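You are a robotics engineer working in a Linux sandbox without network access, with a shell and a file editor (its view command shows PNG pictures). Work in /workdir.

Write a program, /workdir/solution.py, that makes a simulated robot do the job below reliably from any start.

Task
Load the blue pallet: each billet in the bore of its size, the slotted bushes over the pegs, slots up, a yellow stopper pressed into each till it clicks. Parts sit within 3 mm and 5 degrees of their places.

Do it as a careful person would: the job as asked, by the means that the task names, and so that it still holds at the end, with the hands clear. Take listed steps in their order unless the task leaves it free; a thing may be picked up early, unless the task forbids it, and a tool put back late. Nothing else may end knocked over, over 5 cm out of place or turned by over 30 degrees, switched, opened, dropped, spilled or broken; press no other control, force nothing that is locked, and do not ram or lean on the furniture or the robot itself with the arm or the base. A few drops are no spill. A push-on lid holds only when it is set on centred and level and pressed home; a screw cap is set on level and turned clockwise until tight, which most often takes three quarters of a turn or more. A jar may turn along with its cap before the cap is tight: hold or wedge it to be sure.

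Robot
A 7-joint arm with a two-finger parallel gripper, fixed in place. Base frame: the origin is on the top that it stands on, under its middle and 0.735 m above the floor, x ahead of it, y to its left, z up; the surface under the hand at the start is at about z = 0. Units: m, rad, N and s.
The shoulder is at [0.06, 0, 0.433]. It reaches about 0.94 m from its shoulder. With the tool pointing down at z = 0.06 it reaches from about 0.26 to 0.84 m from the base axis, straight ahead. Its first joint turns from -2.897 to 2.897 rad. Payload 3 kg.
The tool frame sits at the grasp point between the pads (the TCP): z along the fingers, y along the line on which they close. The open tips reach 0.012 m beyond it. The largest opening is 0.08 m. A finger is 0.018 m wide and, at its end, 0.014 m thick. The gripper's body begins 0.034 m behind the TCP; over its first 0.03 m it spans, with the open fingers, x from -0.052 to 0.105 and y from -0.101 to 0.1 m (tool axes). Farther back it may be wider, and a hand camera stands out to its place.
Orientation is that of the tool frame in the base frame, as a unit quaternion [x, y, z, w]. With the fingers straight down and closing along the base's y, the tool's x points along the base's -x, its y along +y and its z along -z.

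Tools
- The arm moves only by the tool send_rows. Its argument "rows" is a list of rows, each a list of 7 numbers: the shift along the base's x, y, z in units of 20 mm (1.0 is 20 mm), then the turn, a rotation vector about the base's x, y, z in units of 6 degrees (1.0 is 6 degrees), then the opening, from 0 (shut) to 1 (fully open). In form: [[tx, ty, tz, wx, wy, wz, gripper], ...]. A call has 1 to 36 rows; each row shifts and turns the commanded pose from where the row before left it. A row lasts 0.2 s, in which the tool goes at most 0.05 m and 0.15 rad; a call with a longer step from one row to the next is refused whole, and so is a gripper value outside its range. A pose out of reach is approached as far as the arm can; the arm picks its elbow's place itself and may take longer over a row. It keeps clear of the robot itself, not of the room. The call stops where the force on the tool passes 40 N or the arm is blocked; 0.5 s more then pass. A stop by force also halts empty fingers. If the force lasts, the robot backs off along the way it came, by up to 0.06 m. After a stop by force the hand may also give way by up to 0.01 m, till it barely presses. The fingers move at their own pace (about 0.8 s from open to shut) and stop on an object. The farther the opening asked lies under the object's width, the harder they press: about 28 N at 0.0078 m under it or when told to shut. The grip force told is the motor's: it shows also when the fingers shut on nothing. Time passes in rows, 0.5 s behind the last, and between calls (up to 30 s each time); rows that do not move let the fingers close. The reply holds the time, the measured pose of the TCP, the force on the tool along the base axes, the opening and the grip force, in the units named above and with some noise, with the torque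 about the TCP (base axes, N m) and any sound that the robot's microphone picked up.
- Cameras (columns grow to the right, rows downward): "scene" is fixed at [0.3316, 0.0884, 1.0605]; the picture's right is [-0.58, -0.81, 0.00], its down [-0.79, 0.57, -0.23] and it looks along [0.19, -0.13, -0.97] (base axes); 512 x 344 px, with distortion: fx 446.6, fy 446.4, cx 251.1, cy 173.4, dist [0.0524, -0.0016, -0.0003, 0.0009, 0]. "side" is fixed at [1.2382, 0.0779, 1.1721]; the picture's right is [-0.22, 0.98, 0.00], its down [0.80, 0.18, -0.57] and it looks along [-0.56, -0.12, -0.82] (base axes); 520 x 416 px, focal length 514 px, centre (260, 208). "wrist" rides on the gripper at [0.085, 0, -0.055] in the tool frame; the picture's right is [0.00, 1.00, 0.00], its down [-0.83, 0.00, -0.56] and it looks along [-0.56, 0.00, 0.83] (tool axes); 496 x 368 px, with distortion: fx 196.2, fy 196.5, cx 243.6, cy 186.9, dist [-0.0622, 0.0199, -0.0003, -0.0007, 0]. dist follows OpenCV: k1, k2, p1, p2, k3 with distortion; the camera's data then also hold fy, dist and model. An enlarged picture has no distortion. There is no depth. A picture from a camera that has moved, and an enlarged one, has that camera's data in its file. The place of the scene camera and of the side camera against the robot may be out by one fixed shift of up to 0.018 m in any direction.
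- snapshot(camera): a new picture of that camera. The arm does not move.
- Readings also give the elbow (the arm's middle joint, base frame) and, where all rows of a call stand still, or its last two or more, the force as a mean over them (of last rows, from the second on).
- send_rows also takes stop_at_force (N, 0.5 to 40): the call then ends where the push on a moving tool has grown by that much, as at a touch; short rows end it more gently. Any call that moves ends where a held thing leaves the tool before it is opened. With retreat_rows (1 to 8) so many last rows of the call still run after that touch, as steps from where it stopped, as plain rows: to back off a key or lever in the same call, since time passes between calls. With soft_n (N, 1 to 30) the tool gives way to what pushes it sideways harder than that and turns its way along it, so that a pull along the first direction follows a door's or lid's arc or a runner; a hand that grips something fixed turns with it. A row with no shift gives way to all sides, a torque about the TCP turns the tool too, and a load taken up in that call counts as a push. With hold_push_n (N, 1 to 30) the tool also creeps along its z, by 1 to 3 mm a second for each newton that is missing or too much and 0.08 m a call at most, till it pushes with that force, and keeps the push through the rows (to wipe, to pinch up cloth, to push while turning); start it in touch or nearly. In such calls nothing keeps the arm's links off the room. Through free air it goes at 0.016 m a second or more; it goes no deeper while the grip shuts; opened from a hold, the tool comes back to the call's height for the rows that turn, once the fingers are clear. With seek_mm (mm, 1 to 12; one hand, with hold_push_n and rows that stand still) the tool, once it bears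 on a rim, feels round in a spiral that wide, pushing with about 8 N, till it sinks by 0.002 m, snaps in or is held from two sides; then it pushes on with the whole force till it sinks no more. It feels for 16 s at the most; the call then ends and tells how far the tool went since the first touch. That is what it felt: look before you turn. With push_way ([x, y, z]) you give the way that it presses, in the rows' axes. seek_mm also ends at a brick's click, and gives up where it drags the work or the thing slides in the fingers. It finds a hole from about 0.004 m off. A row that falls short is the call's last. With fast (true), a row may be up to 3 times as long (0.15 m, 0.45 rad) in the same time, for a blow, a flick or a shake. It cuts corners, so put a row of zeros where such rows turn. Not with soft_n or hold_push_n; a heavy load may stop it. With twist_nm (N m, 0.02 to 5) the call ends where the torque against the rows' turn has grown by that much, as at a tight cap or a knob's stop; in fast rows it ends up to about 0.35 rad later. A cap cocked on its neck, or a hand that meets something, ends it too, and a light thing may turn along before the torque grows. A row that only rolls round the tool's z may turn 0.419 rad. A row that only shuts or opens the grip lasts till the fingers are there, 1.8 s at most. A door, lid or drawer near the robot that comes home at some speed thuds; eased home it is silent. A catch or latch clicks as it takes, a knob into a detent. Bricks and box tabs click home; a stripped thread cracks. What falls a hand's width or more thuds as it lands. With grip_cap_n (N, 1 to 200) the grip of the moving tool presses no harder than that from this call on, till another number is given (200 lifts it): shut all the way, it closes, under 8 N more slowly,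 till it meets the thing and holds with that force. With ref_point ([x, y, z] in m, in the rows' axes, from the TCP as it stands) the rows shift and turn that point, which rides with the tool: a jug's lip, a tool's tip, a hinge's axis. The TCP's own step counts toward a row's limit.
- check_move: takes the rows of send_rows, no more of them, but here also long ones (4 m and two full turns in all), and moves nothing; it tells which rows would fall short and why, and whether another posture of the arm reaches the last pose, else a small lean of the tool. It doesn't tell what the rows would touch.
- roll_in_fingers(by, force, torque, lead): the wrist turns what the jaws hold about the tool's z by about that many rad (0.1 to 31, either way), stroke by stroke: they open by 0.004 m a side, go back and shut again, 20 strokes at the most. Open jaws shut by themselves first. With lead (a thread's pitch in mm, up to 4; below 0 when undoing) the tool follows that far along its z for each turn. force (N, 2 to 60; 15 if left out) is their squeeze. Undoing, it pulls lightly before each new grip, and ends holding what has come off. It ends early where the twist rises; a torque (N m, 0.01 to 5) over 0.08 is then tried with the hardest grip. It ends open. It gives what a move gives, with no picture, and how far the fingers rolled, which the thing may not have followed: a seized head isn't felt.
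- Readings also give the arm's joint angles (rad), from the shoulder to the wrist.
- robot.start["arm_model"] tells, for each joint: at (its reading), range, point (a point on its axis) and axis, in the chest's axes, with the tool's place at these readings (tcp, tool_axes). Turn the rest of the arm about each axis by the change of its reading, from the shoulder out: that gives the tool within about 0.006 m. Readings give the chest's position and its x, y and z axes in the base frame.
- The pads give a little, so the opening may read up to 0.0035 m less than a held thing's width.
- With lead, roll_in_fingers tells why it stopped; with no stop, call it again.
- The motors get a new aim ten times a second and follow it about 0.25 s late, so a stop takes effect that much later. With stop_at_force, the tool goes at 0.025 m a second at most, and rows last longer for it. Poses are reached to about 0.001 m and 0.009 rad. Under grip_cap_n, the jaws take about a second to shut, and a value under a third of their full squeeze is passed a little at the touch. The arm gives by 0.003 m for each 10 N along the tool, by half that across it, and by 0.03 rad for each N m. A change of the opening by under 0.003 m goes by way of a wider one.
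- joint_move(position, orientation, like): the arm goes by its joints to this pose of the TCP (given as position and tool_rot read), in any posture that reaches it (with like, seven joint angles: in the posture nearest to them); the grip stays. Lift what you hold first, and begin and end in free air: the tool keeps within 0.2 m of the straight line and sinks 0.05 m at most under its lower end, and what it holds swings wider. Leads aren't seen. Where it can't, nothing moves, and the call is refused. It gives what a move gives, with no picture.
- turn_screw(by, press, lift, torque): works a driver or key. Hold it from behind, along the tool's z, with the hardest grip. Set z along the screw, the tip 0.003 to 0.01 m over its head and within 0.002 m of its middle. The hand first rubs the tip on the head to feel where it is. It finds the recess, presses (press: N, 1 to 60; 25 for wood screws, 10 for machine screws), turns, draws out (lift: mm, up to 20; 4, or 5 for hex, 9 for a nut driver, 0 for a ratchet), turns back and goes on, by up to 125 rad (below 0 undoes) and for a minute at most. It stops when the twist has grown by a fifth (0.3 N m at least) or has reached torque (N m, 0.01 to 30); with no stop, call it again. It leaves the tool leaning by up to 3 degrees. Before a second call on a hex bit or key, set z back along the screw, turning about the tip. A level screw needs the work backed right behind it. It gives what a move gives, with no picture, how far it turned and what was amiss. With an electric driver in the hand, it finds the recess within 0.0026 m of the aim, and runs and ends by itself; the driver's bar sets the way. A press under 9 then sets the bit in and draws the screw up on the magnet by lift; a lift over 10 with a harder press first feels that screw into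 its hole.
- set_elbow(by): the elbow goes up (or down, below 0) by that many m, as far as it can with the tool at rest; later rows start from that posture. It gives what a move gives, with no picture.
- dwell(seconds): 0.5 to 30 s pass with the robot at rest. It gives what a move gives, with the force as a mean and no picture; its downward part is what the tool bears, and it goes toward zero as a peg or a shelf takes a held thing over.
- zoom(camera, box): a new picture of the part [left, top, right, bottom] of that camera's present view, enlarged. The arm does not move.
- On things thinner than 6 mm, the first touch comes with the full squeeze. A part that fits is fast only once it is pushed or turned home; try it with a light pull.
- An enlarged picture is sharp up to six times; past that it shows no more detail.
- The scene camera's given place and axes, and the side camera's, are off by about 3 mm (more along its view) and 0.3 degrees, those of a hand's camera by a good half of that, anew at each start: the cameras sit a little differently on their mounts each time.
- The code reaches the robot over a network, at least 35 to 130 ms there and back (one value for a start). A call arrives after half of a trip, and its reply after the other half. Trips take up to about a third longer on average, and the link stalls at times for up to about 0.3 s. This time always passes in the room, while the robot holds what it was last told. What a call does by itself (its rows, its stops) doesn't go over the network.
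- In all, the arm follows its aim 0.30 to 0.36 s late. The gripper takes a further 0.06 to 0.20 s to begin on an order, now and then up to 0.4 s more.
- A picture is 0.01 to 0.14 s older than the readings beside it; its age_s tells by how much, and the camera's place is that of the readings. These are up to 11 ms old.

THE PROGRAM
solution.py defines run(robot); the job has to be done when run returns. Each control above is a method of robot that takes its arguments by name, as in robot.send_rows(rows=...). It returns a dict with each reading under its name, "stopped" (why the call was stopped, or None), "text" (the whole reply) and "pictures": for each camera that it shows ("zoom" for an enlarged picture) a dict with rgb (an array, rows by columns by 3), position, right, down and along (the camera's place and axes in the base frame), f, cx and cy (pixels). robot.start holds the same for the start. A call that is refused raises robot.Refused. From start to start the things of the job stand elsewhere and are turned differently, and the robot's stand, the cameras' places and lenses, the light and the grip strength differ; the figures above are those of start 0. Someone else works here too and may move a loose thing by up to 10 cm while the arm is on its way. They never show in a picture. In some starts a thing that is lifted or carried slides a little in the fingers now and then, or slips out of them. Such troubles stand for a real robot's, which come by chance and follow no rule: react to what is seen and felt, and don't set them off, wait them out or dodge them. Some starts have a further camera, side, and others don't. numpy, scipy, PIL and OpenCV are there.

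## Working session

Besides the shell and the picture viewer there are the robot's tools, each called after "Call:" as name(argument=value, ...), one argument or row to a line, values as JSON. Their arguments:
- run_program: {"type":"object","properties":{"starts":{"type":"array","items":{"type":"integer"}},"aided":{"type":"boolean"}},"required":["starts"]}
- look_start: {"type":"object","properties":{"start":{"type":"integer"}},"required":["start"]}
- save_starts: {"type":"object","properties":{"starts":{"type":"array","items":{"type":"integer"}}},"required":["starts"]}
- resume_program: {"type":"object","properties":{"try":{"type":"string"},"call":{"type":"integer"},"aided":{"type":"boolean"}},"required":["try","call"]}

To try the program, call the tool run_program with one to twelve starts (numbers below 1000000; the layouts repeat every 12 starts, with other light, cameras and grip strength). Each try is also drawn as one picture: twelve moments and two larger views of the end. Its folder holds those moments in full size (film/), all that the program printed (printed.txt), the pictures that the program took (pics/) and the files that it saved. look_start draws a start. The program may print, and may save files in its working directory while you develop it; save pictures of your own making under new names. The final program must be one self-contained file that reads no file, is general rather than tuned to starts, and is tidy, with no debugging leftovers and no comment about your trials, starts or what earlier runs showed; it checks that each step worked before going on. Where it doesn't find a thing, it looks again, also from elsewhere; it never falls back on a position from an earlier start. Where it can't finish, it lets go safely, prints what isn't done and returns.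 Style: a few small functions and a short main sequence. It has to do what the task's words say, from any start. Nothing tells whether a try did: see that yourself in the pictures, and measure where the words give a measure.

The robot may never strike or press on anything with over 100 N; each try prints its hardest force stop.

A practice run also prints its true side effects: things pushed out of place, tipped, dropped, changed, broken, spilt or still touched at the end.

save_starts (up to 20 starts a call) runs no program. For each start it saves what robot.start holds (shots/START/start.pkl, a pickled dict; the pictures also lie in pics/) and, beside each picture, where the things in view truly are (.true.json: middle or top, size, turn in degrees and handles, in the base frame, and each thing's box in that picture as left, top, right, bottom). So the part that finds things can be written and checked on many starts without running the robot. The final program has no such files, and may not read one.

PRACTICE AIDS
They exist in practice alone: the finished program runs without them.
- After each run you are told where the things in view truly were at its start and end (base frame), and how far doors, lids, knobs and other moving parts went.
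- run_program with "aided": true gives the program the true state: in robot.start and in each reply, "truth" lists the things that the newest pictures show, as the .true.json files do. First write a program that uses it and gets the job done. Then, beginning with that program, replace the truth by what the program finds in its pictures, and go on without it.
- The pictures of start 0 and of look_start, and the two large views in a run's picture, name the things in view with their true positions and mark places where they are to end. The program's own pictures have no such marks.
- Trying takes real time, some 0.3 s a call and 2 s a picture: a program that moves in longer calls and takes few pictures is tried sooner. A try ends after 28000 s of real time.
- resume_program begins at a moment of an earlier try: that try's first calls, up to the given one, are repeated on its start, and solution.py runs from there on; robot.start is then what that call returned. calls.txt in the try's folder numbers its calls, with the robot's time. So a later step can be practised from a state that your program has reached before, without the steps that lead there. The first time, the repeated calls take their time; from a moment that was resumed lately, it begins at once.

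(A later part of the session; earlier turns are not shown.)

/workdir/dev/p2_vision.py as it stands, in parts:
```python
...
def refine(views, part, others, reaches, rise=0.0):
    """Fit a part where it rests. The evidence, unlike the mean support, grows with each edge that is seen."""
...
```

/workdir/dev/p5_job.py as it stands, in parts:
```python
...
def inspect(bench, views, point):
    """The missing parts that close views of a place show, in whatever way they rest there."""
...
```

```bash
cd /workdir; cat > dev/show.sh <<'EOF'
#!/bin/bash
for d in "$@"; do echo "=== $d"; grep -nE "^==|^!!|STOP|^find_parts|^inspect.*\['|is_home \(False|^refine.* 0\.[0-5][0-9]/" $d/log.txt | grep -vE "push on|changed by as|SEAT \(" | sed "s/; the commanded.*//; s/np.float64//g; s/, -\?0.0, -\?0.0\]/]/g; s/Looking again: //; s/'//g; s/  */ /g" | awk '/find_parts/{i=index($0,"MISSING"); n=split(substr($0,1,i),a,"\\], "); print substr($0,1,14) " ..." a[n-2] "] " a[n-1] " " substr($0,i); next}{print}' | cut -c1-${W:-190}; done
EOF
dev/show.sh runs/020_start29 runs/020_start31
```

```text
=== runs/020_start29
47:find_parts  ...20[0.712, -0.028, 0.001] st[0.767, -0.026, 0.001] MISSING, []) (7.5s)
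121:!! INJECT lift 53 [0.5836, 0.0049, 0.0941] 0.0001
122:!! the part has slipped out of the fingers
174:inspect (array([ 0.3162, -0.5749, 0.0013]), [35[0.234, -0.624, 0.019, 0.004, 1.571]]) (0.5s)
175:find_parts ...st[0.767, -0.026, 0.001] 35[0.234, -0.624, 0.019, 0.004, 1.571] MISSING, []) (6.8s)
177:== NO PLAN 35 mm billet (0.6s)
245:== slotted bush cost 4.87 [0.1945 0.0552 0.0013 0.3895 0. ] grip [ 0. 0. 40.6] [ 0. 50.] [ 0.5162 -0.1989 0.0011 0.3742 0. ] STAGE (1.9s)
271:!! INJECT lift 31 [0.5716, -0.1359, 0.0793] 0.0
272:!! the part has slipped out of the fingers
318:inspect (array([ 0.5442, -0.1669, 0.0013]), [sl[0.542, -0.168, 0.001]]) (1.8s)
326:inspect (array([ 0.4842, -0.3389, 0.0013]), [35[0.552, -0.382, 0.019, 1.573, 1.571]]) (0.7s)
327:find_parts ...sl[0.542, -0.168, 0.001] 35[0.552, -0.382, 0.019, 1.573, 1.571] MISSING, []) (8.2s)
329:== NO PLAN 35 mm billet (1.0s)
337:refine sl [-0.2 0.2 -0. 0. -0. ] 0.00/0 est-true [39.1 44.3 1.3]
338:!! the slotted bush is no longer where it was
384:inspect (array([ 0.4882, -0.2309, 0.0015]), [sl[0.484, -0.231, 0.001]]) (1.8s)
390:inspect (array([ 0.3162, -0.5749, 0.0015]), [35[0.284, -0.624, 0.019, 3.141, 1.571]]) (0.6s)
391:find_parts ...sl[0.484, -0.231, 0.001] 35[0.284, -0.624, 0.019, 3.141, 1.571] MISSING, []) (7.9s)
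393:== NO PLAN 35 mm billet (0.6s)
425:!! INJECT lift 59 [0.4275, -0.1203, 0.1034] 0.0
426:!! the part has slipped out of the fingers
472:inspect (array([ 0.4602, -0.1389, 0.0012]), [st[0.461, -0.138, 0.001]]) (2.3s)
529:find_parts ...st[0.301, -0.097, 0.001] st[0.461, -0.138, 0.001] MISSING, [35 mm billet]) (13.7s)
561:inspect (array([ 0.2562, -0.5269, 0.0011]), [35[0.273, -0.59, 0.019, -0.023, 1.571]]) (0.3s)
562:find_parts ...st[0.461, -0.138, 0.001] 35[0.273, -0.59, 0.019, -0.023, 1.571] MISSING, []) (7.6s)
564:== 35 mm billet cost 18.29 [ 0.2735 -0.5899 0.0186 -0.0233 1.5708] grip [-5.1 0. 46.1] [ 0. -40.] [ 0.7202 -0.1229 0.0011 0.6013 0. ] STAGE (1.5s)
568:refine 35 [ 2.1 -1.8 -0. 37.5 0. ] 0.32/-10 est-true [-34.4 23.7 9.6]
569:!! the 35 mm billet is no longer where it was
613:inspect (array([ 0.3162, -0.5749, 0.0015]), [35[0.234, -0.624, 0.019, 0.001, 1.571]]) (0.5s)
614:find_parts ...st[0.409, -0.151, 0.001] 35[0.234, -0.624, 0.019, 0.001, 1.571] MISSING, []) (4.8s)
616:== NO PLAN 35 mm billet (0.6s)
620: #446 t721 send 17 {} [0.2511, -0.2708, 0.1178] w 0.0306 F [0.0, -0.4, 0.5] J [-0.9, 0.3, 0.1, 2.9, 0.5, -0.1, -1.4] STOP stopped in row 17: the force on the tool passed its limit at 57 
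621:!! the hand didnt get to where it should
667:inspect (array([ 0.2562, -0.2709, 0.0014]), [st[0.253, -0.269, 0.001]]) (2.4s)
699:inspect (array([ 0.2562, -0.5349, 0.0014]), [35[0.269, -0.582, 0.019, 0.007, 1.571]]) (0.5s)
700:find_parts ...st[0.253, -0.269, 0.001] 35[0.269, -0.582, 0.019, 0.007, 1.571] MISSING, []) (9.9s)
702:== 35 mm billet cost 18.65 [ 0.2693 -0.5818 0.0189 0.0071 1.5708] grip [-3.9 0. 44.6] [ 0. -40.] [ 0.7202 -0.1229 0.0014 0.6013 0. ] STAGE (1.5s)
706:refine 35 [ 3. -2.3 0. -7.1 0. ] 0.33/-9 est-true [-37.6 30.9 9.9]
707:!! the 35 mm billet is no longer where it was
751:inspect (array([ 0.3162, -0.5749, 0.0015]), [35[0.284, -0.624, 0.019, 3.147, 1.571]]) (0.6s)
752:find_parts ...st[0.253, -0.268, 0.001] 35[0.284, -0.624, 0.019, 3.147, 1.571] MISSING, []) (5.5s)
754:== NO PLAN 35 mm billet (0.7s)
786:!! INJECT lift 102 [0.4589, -0.0579, 0.1304] 0.0001
787:!! the part has slipped out of the fingers
833:inspect (array([ 0.4802, -0.2909, 0.0013]), [st[0.476, -0.283, 0.018, 5.179, 1.98]]) (2.6s)
839:inspect (array([ 0.2562, -0.5309, 0.0013]), [35[0.271, -0.583, 0.019, 0.007, 1.571]]) (0.5s)
840:find_parts ...st[0.476, -0.283, 0.018, 5.179, 1.98] 35[0.271, -0.583, 0.019, 0.007, 1.571] MISSING, []) (8.1s)
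842:== 35 mm billet cost 24.43 [ 0.2707 -0.5829 0.0188 0.0072 1.5708] grip [-5.9 0. 45.4] [ 0. -48.] [ 0.7115 -0.1463 0.0188 1.2159 1.5708] STAGE (11.1s)
846:refine 35 [ 2.2 -1.7 0. 32.1 0. ] 0.47/8 est-true [-37.1 31.4 9.8]
847:!! the 35 mm billet is no longer where it was
890:inspect (array([ 0.3202, -0.5749, 0.0014]), [35[0.284, -0.624, 0.019, 3.143, 1.571]]) (1.7s)
904:inspect (array([ 0.4802, -0.2949, 0.0014]), [st[0.476, -0.282, 0.018, 5.171, 1.98]]) (1.8s)
905:find_parts ...35[0.284, -0.624, 0.019, 3.143, 1.571] st[0.476, -0.282, 0.018, 5.171, 1.98] MISSING, []) (9.5s)
907:== NO PLAN 35 mm billet (0.6s)
939:!! INJECT lift 101 [0.5216, -0.0568, 0.1319] 0.0
940:!! the part has slipped out of the fingers
986:inspect (array([ 0.5202, -0.2909, 0.0011]), [st[0.526, -0.298, 0.009, 2.2, 1.13], st[0.475, -0.283, 0.018, 5.184, 1.98]]) (2.2s)
1049:find_part ...1049:find_parts ([st[0.526, -0.298, 0.009, 2.2, 1.13] st[0.475, -0.283, 0.018, 5.184, 1.98] MISSING, [35 mm billet]) (13.5s)
1083:inspect (array([ 0.5242, -0.2909, 0.0011]), [st[0.527, -0.298, 0.009, 2.19, 1.13], st[0.476, -0.282, 0.018, 5.181, 1.98]]) (2.2s)
1099:inspect (array([ 0.2562, -0.5269, 0.0011]), [35[0.274, -0.59, 0.019, -0.018, 1.571]]) (0.3s)
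1100:find_part ...st[0.476, -0.282, 0.018, 5.181, 1.98] 35[0.274, -0.59, 0.019, -0.018, 1.571] MISSING, []) (11.1s)
1102:== NO PLAN 35 mm billet (0.6s)
1104:== NO PLAN stopper (1.2s)
1106:== NO PLAN stopper (1.2s)
1125:!! Not loaded: 35 mm billet, stopper, stopper
=== runs/020_start31
46:find_parts  ...st[0.523, -0.097, 0.002] 30[0.502, 0.119, 0.002] MISSING, []) (7.5s)
78:!! INJECT lift 53 [0.6059, 0.0359, 0.0937] 0.0
79:!! the part has slipped out of the fingers
131:inspect (array([ 0.6523, -0.0127, 0.0017]), [25[0.653, -0.013, 0.002]]) (0.4s)
132:find_parts ...st[0.522, -0.097, 0.002] 25[0.653, -0.013, 0.002] MISSING, []) (7.2s)
185:!! INJECT lift 53 [0.6024, 0.0484, 0.0938] 0.0003
186:!! the part has slipped out of the fingers
234:inspect (array([ 0.2523, -0.5247, 0.0019]), [35[0.237, -0.574, 0.019, 0.017, 1.571]]) (1.8s)
287:find_parts ...35[0.237, -0.574, 0.019, 0.017, 1.571] st[0.731, 0.043, 0.002] MISSING, []) (20.9s)
289:== NO PLAN 35 mm billet (0.7s)
339:refine sl [-1.6 -0.1 -0. 0. -0. ] 0.00/0 est-true [ 43.9 -26.5 1.9]
340:!! the slotted bush is no longer where it was
386:inspect (array([ 0.2083, -0.0527, 0.0021]), [sl[0.21, -0.052, 0.002]]) (1.8s)
443:find_parts ...st[0.731, 0.043, 0.002] sl[0.21, -0.052, 0.002] MISSING, [35 mm billet]) (14.1s)
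528:find_parts ...st[0.522, -0.097, 0.002] st[0.731, 0.043, 0.002] MISSING, [35 mm billet]) (16.6s)
530:== NO PLAN 35 mm billet (0.0s)
573: #412 t657 send 5 {hold_push_n: 10, seek_mm: 4, push_way: [0, 0, -1]} [0.5888, -0.0092, 0.071] w 0.029 F [-0.9, 0.5, 0.9] J [-0.1, 1.0, -0.0, 1.5, 0.2, 1.4, 0.1] STOP stopped in row 5: i
653:!! INJECT lift 34 [0.3967, -0.137, 0.0634] 0.0001
654:!! the part has slipped out of the fingers
700:inspect (array([ 0.3363, -0.1127, 0.0017]), [st[0.336, -0.111, 0.002]]) (2.3s)
763:find_parts ...] 763:find_parts ([st[0.336, -0.111, 0.002] MISSING, [35 mm billet]) (14.0s)
854:find_parts ...] 854:find_parts ([st[0.335, -0.11, 0.002] MISSING, [35 mm billet]) (15.5s)
856:== NO PLAN 35 mm billet (0.0s)
1002:find_part ...] 1002:find_parts ([ MISSING, [35 mm billet]) (10.6s)
1095:find_part ...] 1095:find_parts ([ MISSING, [35 mm billet]) (11.7s)
1097:== NO PLAN 35 mm billet (0.0s)
1223:find_part ...] 1223:find_parts ([ MISSING, [35 mm billet]) (11.3s)
1312:find_part ...] 1312:find_parts ([ MISSING, [35 mm billet]) (13.4s)
1314:== NO PLAN 35 mm billet (0.0s)
1335:!! Not loaded: 35 mm billet
```

```bash
cd /workdir; ls dev runs | head -100; cat dev/build.sh; cat dev/p1_model.py dev/p2_vision.py
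```

```text
dev:
a.png
b.png
ba.py
ba2.py
build.sh
collect.py
ed.py
exp1.py
exp2.py
exp3.py
lay.py
lib.py
lib0.py
lib1.py
load.py
lst.py
m_scene0.png
m_scene1.png
m_side0.png
m_side1.png
m_wrist0.png
m_wrist1.png
meas.py
mont.py
old1
old2
p1_model.py
p2_vision.py
p3_plan.py
p4_arm.py
p5_job.py
p8_inject.py
p9_debug.py
rect.py
show.sh
t1.py
t10.py
t10b.py
t11.py
t12.py
t13.py
t14.py
t15.py
t16.py
t17.py
t2.py
t3.py
t4.py
t5.py
t6.py
t7.py
t8.py
t9.py
tile.py

runs:
002_start3
003_start2
004_start2
005_start10
006_start2
007_start11
007_start2
007_start4
008_start2
009_start2
010_start2
011_start0
011_start1
011_start10
011_start3
011_start6
011_start9
012_start1
013_start0
013_start1
013_start2
013_start3
013_start4
013_start5
014_start2
015_start2
016_start7
016_start8
016_start9
017_start10
017_start2
017_start3
017_start5
017_start6
017_start8
018_start12
018_start13
018_start14
018_start15
018_start16
018_start17
018_start18
018_start19
#!/bin/bash
cd /workdir
if [ "$1" = final ]; then cat dev/p[1-5]_*.py > solution.py; elif [ "$1" = inject ]; then cat dev/p[1-5]_*.py dev/p8_inject.py dev/p9_debug.py > solution.py; else cat dev/p[1-5]_*.py dev/p9_debug.py > solution.py; fi
python3 -c "import ast;ast.parse(open('solution.py').read())" && wc -l solution.py
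"""Load the blue pallet: billets into their bores, bushes over the pegs, a stopper into each bush.

Things are found by fitting the edges of simple solids to pictures of the hand camera, which is
first calibrated on the pallet. A pose is [x, y, z, yaw, tilt]: a turn about the vertical, then one
about the level y axis. It gives the TCP for the tool and the middle of the foot for a part.
"""
from collections import namedtuple
from contextlib import suppress
from dataclasses import dataclass, field, replace
from functools import cached_property, lru_cache
from itertools import product

import cv2
import numpy as np
from scipy import ndimage
from scipy.sparse import csr_matrix
from scipy.sparse.csgraph import dijkstra
from scipy.spatial import Delaunay
from scipy.spatial.transform import Rotation

# ---------------------------------------------------------------- shapes

# stack: coaxial cylinders, as (radius, bottom, top); rings: further round edges, as (radius, height);
# rests: the tilts in which the part can come to rest; tip: where the fingertips end on the upright part;
# holds: where a fallen part may be gripped; lean: the most that the hand may be tilted while it seats the part.
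Kind = namedtuple("Kind", "name stack rings rests tip holds lean")
BILLETS = [Kind(f"{mm} mm billet", ((mm / 2000, 0, 0.05),), (), (0, np.pi / 2), 0.026, (0.04, 0.025), 0.65)
           for mm in (20, 25, 30, 35)]
BUSH = Kind("slotted bush", ((0.015, 0, 0.05),), ((0.0103, 0.05), (0.015, 0.042), (0.015, 0.039), (0.0103, 0)),
            (0, np.pi / 2), 0.026, (0.04, 0.025), 0.65)
STOPPER = Kind("stopper", ((0.009, 0, 0.009), (0.013, 0.009, 0.012), (0.007, 0.012, 0.025)), (),
               (0, 1.13, np.pi / 2, 1.98, np.pi), 0.0135, (0.0105, 0.015), 0.4)
PEG = Kind("peg", ((0.0095, 0, 0.0225),), ((0.0077, 0.024),), (0,), 0, (), 0)

PLATE = np.array([0.13, 0.065, 0.028])  # half length, half width and height of the pallet
COLUMNS = (-0.093, -0.031, 0.031, 0.093)
BORE_ROW, PEG_ROW, BORE_MOUTH = 0.030, -0.033, 0.0018

# place: where the foot ends, on the pallet; depth: how far the part sinks in on its way there.
Seat = namedtuple("Seat", "kind place depth")
SEATS = ([Seat(kind, (x, BORE_ROW, 0.008), 0.020) for kind, x in zip(BILLETS, COLUMNS)]
         + [Seat(BUSH, (x, PEG_ROW, 0.028), 0.024) for x in COLUMNS]
         + [Seat(STOPPER, (x, PEG_ROW, 0.069), 0.009) for x in COLUMNS])

CAMERA_PLACE = np.array([0.085, 0, -0.055])  # in the tool frame
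SIGHT_LINE = np.array([-0.27, 0, 0.963])  # from the camera, just clear of the fingers
SHOULDER = np.array([0.06, 0, 0.433])
UP = np.array([0.0, 0.0, 1.0])

Part = namedtuple("Part", "kind pose")
Solid = namedtuple("Solid", "origin axes low high round")  # a box, or the cylinder along z within it


def axes_of(pose, flip=0.0):
    cy, sy, ct, st = np.cos(pose[3]), np.sin(pose[3]), np.cos(pose[4] + flip), np.sin(pose[4] + flip)
    return np.array([[cy * ct, -sy, cy * st], [sy * ct, cy, sy * st], [-st, 0, ct]])


def tool_axes(pose):
    """At no tilt the fingers point straight down; a positive tilt raises the camera."""
    return axes_of(pose, np.pi)


def placed(pose, local, tilt=0.0):
    """The pose at a point that is given in the frame of another pose, and tilted against it."""
    return np.r_[pose[:3] + axes_of(pose) @ local, pose[3], pose[4] + tilt]


def backed(pose, gap):
    return placed(pose, UP * gap)


def lifted(pose, rise):
    return pose + (0, 0, rise, 0, 0)


def turned(pose, yaw):
    return np.r_[pose[:3], yaw, pose[4]]


def middle(part):
    return placed(part.pose, UP * part.kind.stack[-1][2] / 2)[:3]


def upright(part):
    return abs(part.pose[4]) < 0.1


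def lies(part):
    return abs(np.sin(part.pose[4])) > 0.5


def underside(part):
    """The height of the lowest point of a part."""
    cos, sin = np.cos(part.pose[4]), abs(np.sin(part.pose[4]))
    return part.pose[2] + min(z * cos - r * sin for r, *ends in part.kind.stack for z in ends)


def rested(kind, point, yaw, tilt):
    """A part that rests on a level surface with its middle over a point of it."""
    part = Part(kind, np.r_[0, 0, 0, yaw, tilt])
    return Part(kind, np.r_[np.subtract(point[:3], (*middle(part)[:2], underside(part))), yaw, tilt])


def azimuth(point):
    return np.arctan2(point[1] - SHOULDER[1], point[0] - SHOULDER[0])


def wrapped(pose):
    """The same pose, with its yaw given within the turn that the arm's last joint covers."""
    lowest = azimuth(pose) - 0.75 * np.pi
    return turned(pose, lowest + (pose[3] - lowest) % (2 * np.pi))


def part_solids(part):
    return [Solid(part.pose[:3], axes_of(part.pose), np.array([-r, -r, z0]), np.array([r, r, z1]), True)
            for r, z0, z1 in part.kind.stack]


def plate_solid(pallet):
    return Solid(pallet[:3], axes_of(pallet), PLATE * (-1, -1, 0), PLATE, False)


def hand_boxes(opening):
    """Fingertips, fingers, palm, side box, camera, its stalk and the wrist, in the tool frame."""
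    h = opening / 2
    fingers = [((-0.009, h, -0.011), (0.009, h + 0.0145, 0.012)),
               ((-0.0105, h + 0.006, -0.023), (0.0105, h + 0.021, -0.011)),
               ((-0.0105, h + 0.008, -0.036), (0.0105, h + 0.027, -0.023))]
    fingers += [((lo[0], -hi[1], lo[2]), (hi[0], -lo[1], hi[2])) for lo, hi in fingers]
    body = [((-0.022, -0.101, -0.065), (0.022, 0.101, -0.034)), ((-0.031, -0.104, -0.115), (0.031, 0.104, -0.065)),
            ((-0.052, -0.022, -0.088), (-0.022, 0.022, -0.04)), ((0.072, -0.016, -0.08), (0.107, 0.016, -0.04)),
            ((0.03, -0.006, -0.105), (0.08, 0.006, -0.068)), ((-0.045, -0.085, -0.165), (0.05, 0.05, -0.115)),
            ((-0.05, -0.05, -0.24), (0.05, 0.05, -0.165))]
    return [(np.array(lo), np.array(hi)) for lo, hi in fingers + body]


def distance(solid, points):
    """The gap from points to a solid, along the axis of the solid on which it is largest."""
    local = (points - solid.origin) @ solid.axes
    gaps = np.maximum(solid.low - local, local - solid.high)
    across = np.hypot(local[..., 0], local[..., 1]) - solid.high[0] if solid.round else gaps[..., :2].max(-1)
    return np.maximum(across, gaps[..., 2])


def ray_span(solid, starts, ways, grow=0.0):
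    """How far along each ray it enters and leaves the solid; it misses where the first is larger."""
    p, d = (starts - solid.origin) @ solid.axes, ways @ solid.axes + 1e-12
    t0, t1 = (solid.low - grow - p) / d, (solid.high + grow - p) / d
    enter, leave = np.minimum(t0, t1).max(-1), np.maximum(t0, t1).min(-1)
    if solid.round:
        p, d = p[..., :2], d[..., :2]
        nearest = -(p * d).sum(-1) / (d * d).sum(-1)
        room = (solid.high[0] + grow) ** 2 - ((p + nearest[..., None] * d) ** 2).sum(-1)
        half = np.sign(room) * np.sqrt(np.abs(room) / (d * d).sum(-1))
        enter, leave = np.maximum(enter, nearest - half), np.minimum(leave, nearest + half)
    return enter, leave


def unhidden(points, eye, solids):
    spans = [ray_span(solid, points, eye - points, -0.0002) for solid in solids]
    return np.all([(enter > leave) | (leave < 0) for enter, leave in spans], 0)


def level_at(pallet, point):
    """The height of the surface under a point: the pallet's top or the bench."""
    return pallet[2] + PLATE[2] * (distance(plate_solid(pallet), np.r_[point[:2], pallet[2]]) < 0.002)


def ring(radius, centre):
    """Points and tangents, 2 mm apart, of a level circle."""
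    a = np.linspace(0, 2 * np.pi, int(radius * 3142), endpoint=False)
    return np.c_[radius * np.cos(a), radius * np.sin(a), 0 * a] + centre, np.c_[-np.sin(a), np.cos(a), 0 * a]


def line(start, end, spacing=0.002):
    way = np.subtract(end, start)
    count = max(1, int(np.linalg.norm(way) / spacing))
    share = (np.arange(count)[:, None] + 0.5) / count
    return start + share * way, np.tile(way / np.linalg.norm(way), (count, 1))


def joined(curves, pose=np.zeros(5)):
    points, tangents = (np.vstack(column) @ axes_of(pose).T for column in zip(*curves))
    return points + pose[:3], tangents


def part_edges(part, eye):
    """The rims of a part and its sides as they are seen from a point."""
    x, y, _ = (eye - part.pose[:3]) @ axes_of(part.pose)
    curves = [ring(r, UP * z) for r, z in part.kind.rings]
    for r, z0, z1 in part.kind.stack:
        curves += [ring(r, UP * z0), ring(r, UP * z1)]
        if np.hypot(x, y) > r:
            for a in np.arctan2(y, x) + np.arccos(r / np.hypot(x, y)) * np.array([-1, 1]):
                side = r * np.array([np.cos(a), np.sin(a), 0])
                curves.append(line(side + UP * z0, side + UP * z1))
    return joined(curves, part.pose)


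def pallet_parts(pallet, filled):
    """What stands on the pallet: the parts that are loaded and the pegs that are still bare."""
    return [Part(seat.kind if seat in filled else PEG, placed(pallet, seat.place))
            for seat in SEATS if seat in filled or seat.kind is BUSH]


def pallet_model(pallet, filled):
    """The edges of the pallet with its load, as a function of the eye, and the solids that hide them."""
    corners = PLATE * np.array([(1, 1, 1), (-1, 1, 1), (-1, -1, 1), (1, -1, 1)])
    flat = [line(corners[i - 1], corners[i], 0.003) for i in range(4)]
    flat += [ring(seat.kind.stack[0][0] + BORE_MOUTH, (*seat.place[:2], PLATE[2])) for seat in SEATS[:4]]
    parts = pallet_parts(pallet, filled)
    solids = [plate_solid(pallet)] + [solid for part in parts for solid in part_solids(part)]
    return lambda eye: joined([joined(flat, pallet)] + [part_edges(part, eye) for part in parts]), solids


def part_model(part, others=()):
    return lambda eye: part_edges(part, eye), part_solids(part) + list(others)


# ---------------------------------------------------------------- vision

@dataclass
class View:
    """An undistorted picture with the camera's place and axes (right, down, along) and what hides the scene."""
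    rgb: np.ndarray
    focal: float
    centre: np.ndarray
    eye: np.ndarray
    axes: np.ndarray
    blinds: list

    @cached_property
    def smooth(self):
        return cv2.GaussianBlur(self.rgb.astype(np.float32), (0, 0), 0.8)

    @cached_property
    def slopes(self):
        return [cv2.Sobel(self.smooth, cv2.CV_32F, *order, scale=1 / 8) for order in ((1, 0), (0, 1))]

    def project(self, points):
        local = (points - self.eye) @ self.axes
        return self.centre + self.focal * local[..., :2] / np.maximum(local[..., 2:], 1e-3)

    def shows(self, points, solids=()):
        pixels = self.project(points)
        inside = ((pixels > 2) & (pixels < np.array(self.rgb.shape[1::-1]) - 3)).all(-1)
        return inside & unhidden(points, self.eye, solids)

    def sample(self, image, points):
        """The values of an image at a two-dimensional array of points."""
        return cv2.remap(image, self.project(points).astype(np.float32), None, cv2.INTER_LINEAR)


Edges = namedtuple("Edges", "points normals offsets support")


def trace(view, model, reach):
    """Look across each visible edge of a model for the picture's nearest edge that runs the same way."""
    edges, solids = model
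    points, tangents = edges(view.eye)
    seen = view.shows(points, solids + view.blinds)
    points, tangents = points[seen], tangents[seen]
    if not len(points):
        return Edges(points, points, np.zeros(0), np.zeros(0))
    normals = np.cross(points - view.eye, tangents)
    normals /= np.linalg.norm(normals, axis=1, keepdims=True)
    way = view.project(points + 1e-4 * tangents) - view.project(points)
    wx, wy = (way / np.linalg.norm(way, axis=1, keepdims=True)).T[..., None, None]
    steps = np.linspace(-reach, reach, 21)
    gx, gy = (view.sample(g, points[:, None] + steps[:, None] * normals[:, None]) for g in view.slopes)
    across, along = ((gx * wy - gy * wx) ** 2).mean(-1), ((gx * wx + gy * wy) ** 2).mean(-1)
    match = (across - 3 * along) / (across + along + 2.0)
    best = (match * across ** 0.25 * (1 - 0.6 * (steps / reach) ** 2)).argmax(1)
    return Edges(points, normals, steps[best], np.maximum(match[np.arange(len(best)), best], 0))


def support(views, model, reach=0.0008):
    """For each visible edge point of a model, from 0 to 1, how well the pictures bear it out."""
    return np.concatenate([trace(view, model, reach).support for view in views])


def robust_step(slopes, edges, reach, away, spread):
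    """The change of the unknowns that best lays a model on the edges found; `away` is their distance from the guess."""
    slopes = np.vstack(slopes) * spread
    offsets, strength = (np.concatenate(column) for column in zip(*[(e.offsets, e.support) for e in edges]))
    step = np.zeros(len(spread))
    for _ in range(5):
        weight = strength ** 2 / (reach ** 2 + (4 * (offsets - slopes @ step)) ** 2)
        weighted = slopes.T * weight
        step = np.linalg.solve(weighted @ slopes + np.eye(len(spread)), weighted @ offsets - away / spread)
    return step * spread


def pose_slopes(edges, pose):
    """How far each edge moves across itself with each of the five numbers of a pose."""
    lever = np.cross(edges.points - pose[:3], edges.normals)
    return np.c_[edges.normals, lever[:, 2], lever @ axes_of(pose)[:, 1]]


def fit(views, model_at, guess, spread, reaches):
    """Refine a pose; `spread` tells how far off each of its numbers may be."""
    pose, spread = guess, np.array(spread) + 1e-9
    for reach in reaches:
        edges = [trace(view, model_at(pose), reach) for view in views]
        pose = pose + robust_step([pose_slopes(e, pose) for e in edges], edges, reach, pose - guess, spread)
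    return pose


class Grid:
    """A square of the bench, cut into cells."""

    def __init__(self, centre, half, cell):
        self.cell, self.corner = cell, np.asarray(centre[:2]) - half
        steps = np.arange(0, 2 * half, cell)
        self.xy = np.stack(np.meshgrid(steps, steps, indexing="ij"), -1) + self.corner

    def points(self, z):
        return np.dstack([self.xy, np.full(self.xy.shape[:2], z)])

    def cells(self, points):
        index = np.clip(np.rint((points[..., :2] - self.corner) / self.cell), 0, len(self.xy) - 1).astype(int)
        return index[..., 0], index[..., 1]

    def peaks(self, score, count, apart):
        """The cells of the highest local maxima."""
        found = np.argwhere(score == ndimage.maximum_filter(score, int(2 * apart / self.cell)))
        return [tuple(cell) for cell in found[np.argsort(-score[tuple(found.T)])[:count]]]


def hue_share(rgb, low, high, saturation):
    """1 where a colour is saturated and its hue, in degrees, lies in a range, else 0."""
    hsv = cv2.cvtColor(rgb, cv2.COLOR_RGB2HSV)
    return ((hsv[..., 0] > low) & (hsv[..., 0] < high) & (hsv[..., 1] > saturation)).astype(np.float32)


def find_pallet(view, filled=()):
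    """The pose of the pallet: the blue patch of its size whose edges fit best. None if none fits."""
    grid = Grid((0.3, 0), 0.9, 0.004)
    blue = hue_share(view.sample(view.smooth, grid.points(PLATE[2])), 195, 250, 0.2)
    window = Grid((0, 0), 0.18, grid.cell)
    yaws, scores = np.radians(np.arange(0, 180, 5)), []
    for yaw in yaws:
        beyond = (np.abs(window.points(0) @ axes_of((0, 0, 0, yaw, 0))) - PLATE)[..., :2].max(-1)
        inside, around = beyond < 0, (beyond > 0.004) & (beyond < 0.024)
        scores.append(cv2.filter2D(blue, -1, inside / inside.sum() - around / around.sum()))
    scores, best, best_quality = np.array(scores), None, 0.45
    for cell in grid.peaks(scores.max(0), 3, 0.08):
        for turn in (0, np.pi):
            guess = np.r_[grid.xy[cell], 0, yaws[scores[:, cell[0], cell[1]].argmax()] + turn, 0]
            pose = fit([view], lambda p: pallet_model(p, filled), guess, (0.01, 0.01, 0.01, 0.1, 0),
                       (0.008, 0.006, 0.004, 0.003, 0.002))
            held = support([view], pallet_model(pose, filled), 0.0015)
            if len(held) > 300 and scores.max(0)[cell] > 0.5 and held.mean() > best_quality:
                best, best_quality = pose, held.mean()
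    return best


def calibrate(views, pallet):
    """Fit the pallet together with the camera's shift and turn on its mount; the views are corrected in place."""
    spread = np.array([0.02, 0.02, 0.003, 0.1, 1e-9] + [0.002] * 3 + [0.003] * 3)
    total = np.zeros(len(spread))
    for reach in (0.005, 0.003, 0.002, 0.0015, 0.001, 0.001, 0.001):
        pose = pallet + total[:5]
        edges = [trace(view, pallet_model(pose, ()), reach) for view in views]
        slopes = [np.c_[pose_slopes(e, pose), -e.normals @ v.axes, np.cross(e.normals, e.points - v.eye) @ v.axes]
                  for e, v in zip(edges, views)]
        step = robust_step(slopes, edges, reach, total, spread)
        total += step
        for view in views:
            view.eye, view.axes = nudged(view.eye, view.axes, step[5:])
    return pallet + total[:5], total[5:]


def white_balance(views, pallet):
    """The gains for red, green and blue that make the bench round the pallet grey."""
    points = ring(0.16, pallet[:3])[0]
    colours = np.vstack([view.sample(view.smooth, points[None, view.shows(points)])[0] for view in views]) + 1
    return np.median(colours.mean(1, keepdims=True) / colours, 0)


def nudged(place, axes, change):
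    """A frame after a small shift and turn along its own axes."""
    return place + axes @ change[:3], axes @ Rotation.from_rotvec(change[3:]).as_matrix()


def edge_field(views, grid, z):
    """The directions of the edges that the views agree on at a height, as doubled angles."""
    points = grid.points(z)
    total, count = np.zeros((2, *points.shape[:2]), np.float32), np.zeros(points.shape[:2], np.float32)
    for view in views:
        flat, seen = view.sample(view.smooth, points), view.shows(points)
        gy, gx = (cv2.Sobel(flat, cv2.CV_32F, *order, scale=1 / 8) for order in ((1, 0), (0, 1)))
        xx, yy, xy = (gx * gx).mean(-1), (gy * gy).mean(-1), (gx * gy).mean(-1)
        total += seen * np.array([xx - yy, 2 * xy]) / (xx + yy + 6.0)
        count += seen
    return total / np.maximum(count, 1.5)


def match_curve(directions, grid, points, tangents):
    """For each cell, how well a level curve round it lies on the edges of an edge field."""
    window, doubled = Grid((0, 0), 30 * grid.cell, grid.cell), (tangents[:, 0] + 1j * tangents[:, 1]) ** 2
    kernel = np.zeros((61, 61), complex)
    np.add.at(kernel, window.cells(points), -doubled / np.abs(doubled) / len(doubled))
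    return cv2.filter2D(directions[0], -1, kernel.real) + cv2.filter2D(directions[1], -1, kernel.imag)


def outline(part, eye, z):
    """The edges of a part that show from a point, as they fall on a level plane, round the part's middle."""
    points, tangents = part_edges(part, eye)
    seen = unhidden(points, eye, part_solids(part))
    rays, tangents = points[seen] - eye, tangents[seen]
    return eye + rays * (z - eye[2]) / rays[:, 2:] - middle(part), tangents - rays * tangents[:, 2:] / rays[:, 2:]


def standing_guesses(views, pallet, kinds):
    """Upright parts anywhere on the bench whose widest rim shows in the views."""
    grid = Grid(pallet, 0.55, 0.0015)
    fields = {top: edge_field(views, grid, pallet[2] + top) for top in {max(kind.stack)[2] for kind in kinds}}
    for kind in kinds:
        radius, _, top = max(kind.stack)
        for cell in grid.peaks(match_curve(fields[top], grid, *ring(radius, 0)), 24, 0.012):
            if level_at(pallet, grid.xy[cell]) == pallet[2]:
                yield rested(kind, (*grid.xy[cell], pallet[2]), 0, 0)


def resting_guesses(views, point, kind):
    """Poses in which a part might rest on a level surface near a point of it, by its outline in each view."""
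    grid = Grid(point, 0.07, 0.0015)
    for tilt in kind.rests:
        first = rested(kind, point, 0, tilt)
        yaws, z = np.radians(np.arange(0, 360 if lies(first) else 1, 12)), middle(first)[2]
        fields = [edge_field([view], grid, z) for view in views]
        scores = np.array([sum(match_curve(directions, grid, *outline(rested(kind, point, yaw, tilt), view.eye, z))
                               for view, directions in zip(views, fields)) for yaw in yaws])
        for cell in grid.peaks(scores.max(0), 4, 0.004):
            for turn in (0, np.pi) if lies(first) else (0,):
                yield rested(kind, (*grid.xy[cell], point[2]), yaws[scores[:, cell[0], cell[1]].argmax()] + turn, tilt)


def surface_colours(views, part, others, circles):
    """For each view, the colours on circles (radius, height) of a part's surface where they show."""
    points = joined([ring(radius, UP * z) for radius, z in circles], part.pose)[0]
    shown = [(view, points[view.shows(points, part_solids(part) + others + view.blinds)]) for view in views]
    return [view.sample(view.smooth, seen[None]) for view, seen in shown if len(seen) > 8]


def looks_right(views, part, others):
    """A stopper is yellow. The other parts are bright metal, with no label or rust, and only a bush is hollow."""
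    def share(circles, *colour):
        return np.median([hue_share(c, *colour).mean() for c in surface_colours(views, part, others, circles)] or 0)

    radius, _, top = part.kind.stack[-1]
    if part.kind is STOPPER:
        return share(((0.004, top), (0.01, 0.012), (0.005, 0), (0.009, 0.005)), 30, 65, 0.4) > 0.6
    sides = [(radius, z) for z in np.linspace(0.1, 0.9, 9) * top]
    if share(sides, 30, 65, 0.5) > 0.06 or share(sides, 0, 32, 0.15) > 0.45:
        return False
    inner, outer = (surface_colours(views, part, others, [(s * radius, top)]) for s in (0.5, 0.8))
    if lies(part) or not inner or len(inner) != len(outer):
        return True
    contrast = np.median([abs(1 - np.median(a) / (np.median(b) + 1)) for a, b in zip(inner, outer)])
    return (contrast > 0.15) == (part.kind is BUSH)


Sighting = namedtuple("Sighting", "part support evidence")


def refine(views, part, others, reaches, rise=0.0):
    """Fit a part where it rests. The evidence, unlike the mean support, grows with each edge that is seen."""
    views = [view for view in views if view.shows(middle(part))]
    views = sorted(views, key=lambda view: np.linalg.norm(view.eye - middle(part)))[:5]
    if not views:
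        return Sighting(part, 0, 0)
    spread = (0.005, 0.005, rise, 0.2 * lies(part), 0)
    part = Part(part.kind, fit(views, lambda p: part_model(Part(part.kind, p), others), part.pose, spread, reaches))
    held = support(views, part_model(part, others))
    if len(held) < 25 or not looks_right(views, part, others):
        return Sighting(part, 0, 0)
    return Sighting(part, held.mean(), (held - 0.4).sum() / len(views) ** 0.5)


def best_parts(sightings, wanted, known, least):
    """The clearest sightings, as many of each kind as are wanted and no two things in one place."""
    wanted, parts = list(wanted), []
    for part, held, _ in sorted(sightings, key=lambda sighting: -sighting.evidence):
        apart = all(np.linalg.norm(middle(part) - middle(other)) > 0.021 for other in parts + known)
        if held > least and apart and part.kind in wanted:
            wanted.remove(part.kind)
            parts.append(part)
    return parts


def emptiness(view, solids):
    """A picture's votes: many for a wide, even area (bench or floor), one for a known solid, one against for all else."""
    slope = np.hypot(*view.slopes).max(-1) / (view.smooth.mean(-1) + 20)
    labels, _ = ndimage.label(ndimage.binary_erosion(slope < 3.5 * np.median(slope), border_value=1))
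    wide = np.bincount(labels.ravel()) > 0.05 * labels.size
    votes = np.full(labels.shape, -1, np.float32)
    for solid in solids:
        if solid.round:
            rims = np.vstack([ring(solid.high[0] + 0.006, UP * z)[0] for z in (solid.low[2], solid.high[2] + 0.004)])
            pixels = np.clip(view.project(solid.origin + rims @ solid.axes.T), -2000, 2000)
            cv2.fillConvexPoly(votes, cv2.convexHull(pixels.astype(np.int32)), 1)
    votes[ndimage.binary_dilation(wide[labels] & (labels > 0), iterations=2)] = 30
    return votes


def clutter_heights(views, grid, floor, solids):
    """How high unknown things may stand on each cell: up to where the views vote for empty space."""
    heights, covered = np.full(grid.xy.shape[:2], floor), True
    votes = [emptiness(view, solids) for view in views]
    for z in floor + np.arange(0.01, 0.3, 0.01):
        covered &= sum(view.sample(image, grid.points(z)) for view, image in zip(views, votes)) <= 0
        heights[covered] = z + 0.005
    return heights
```

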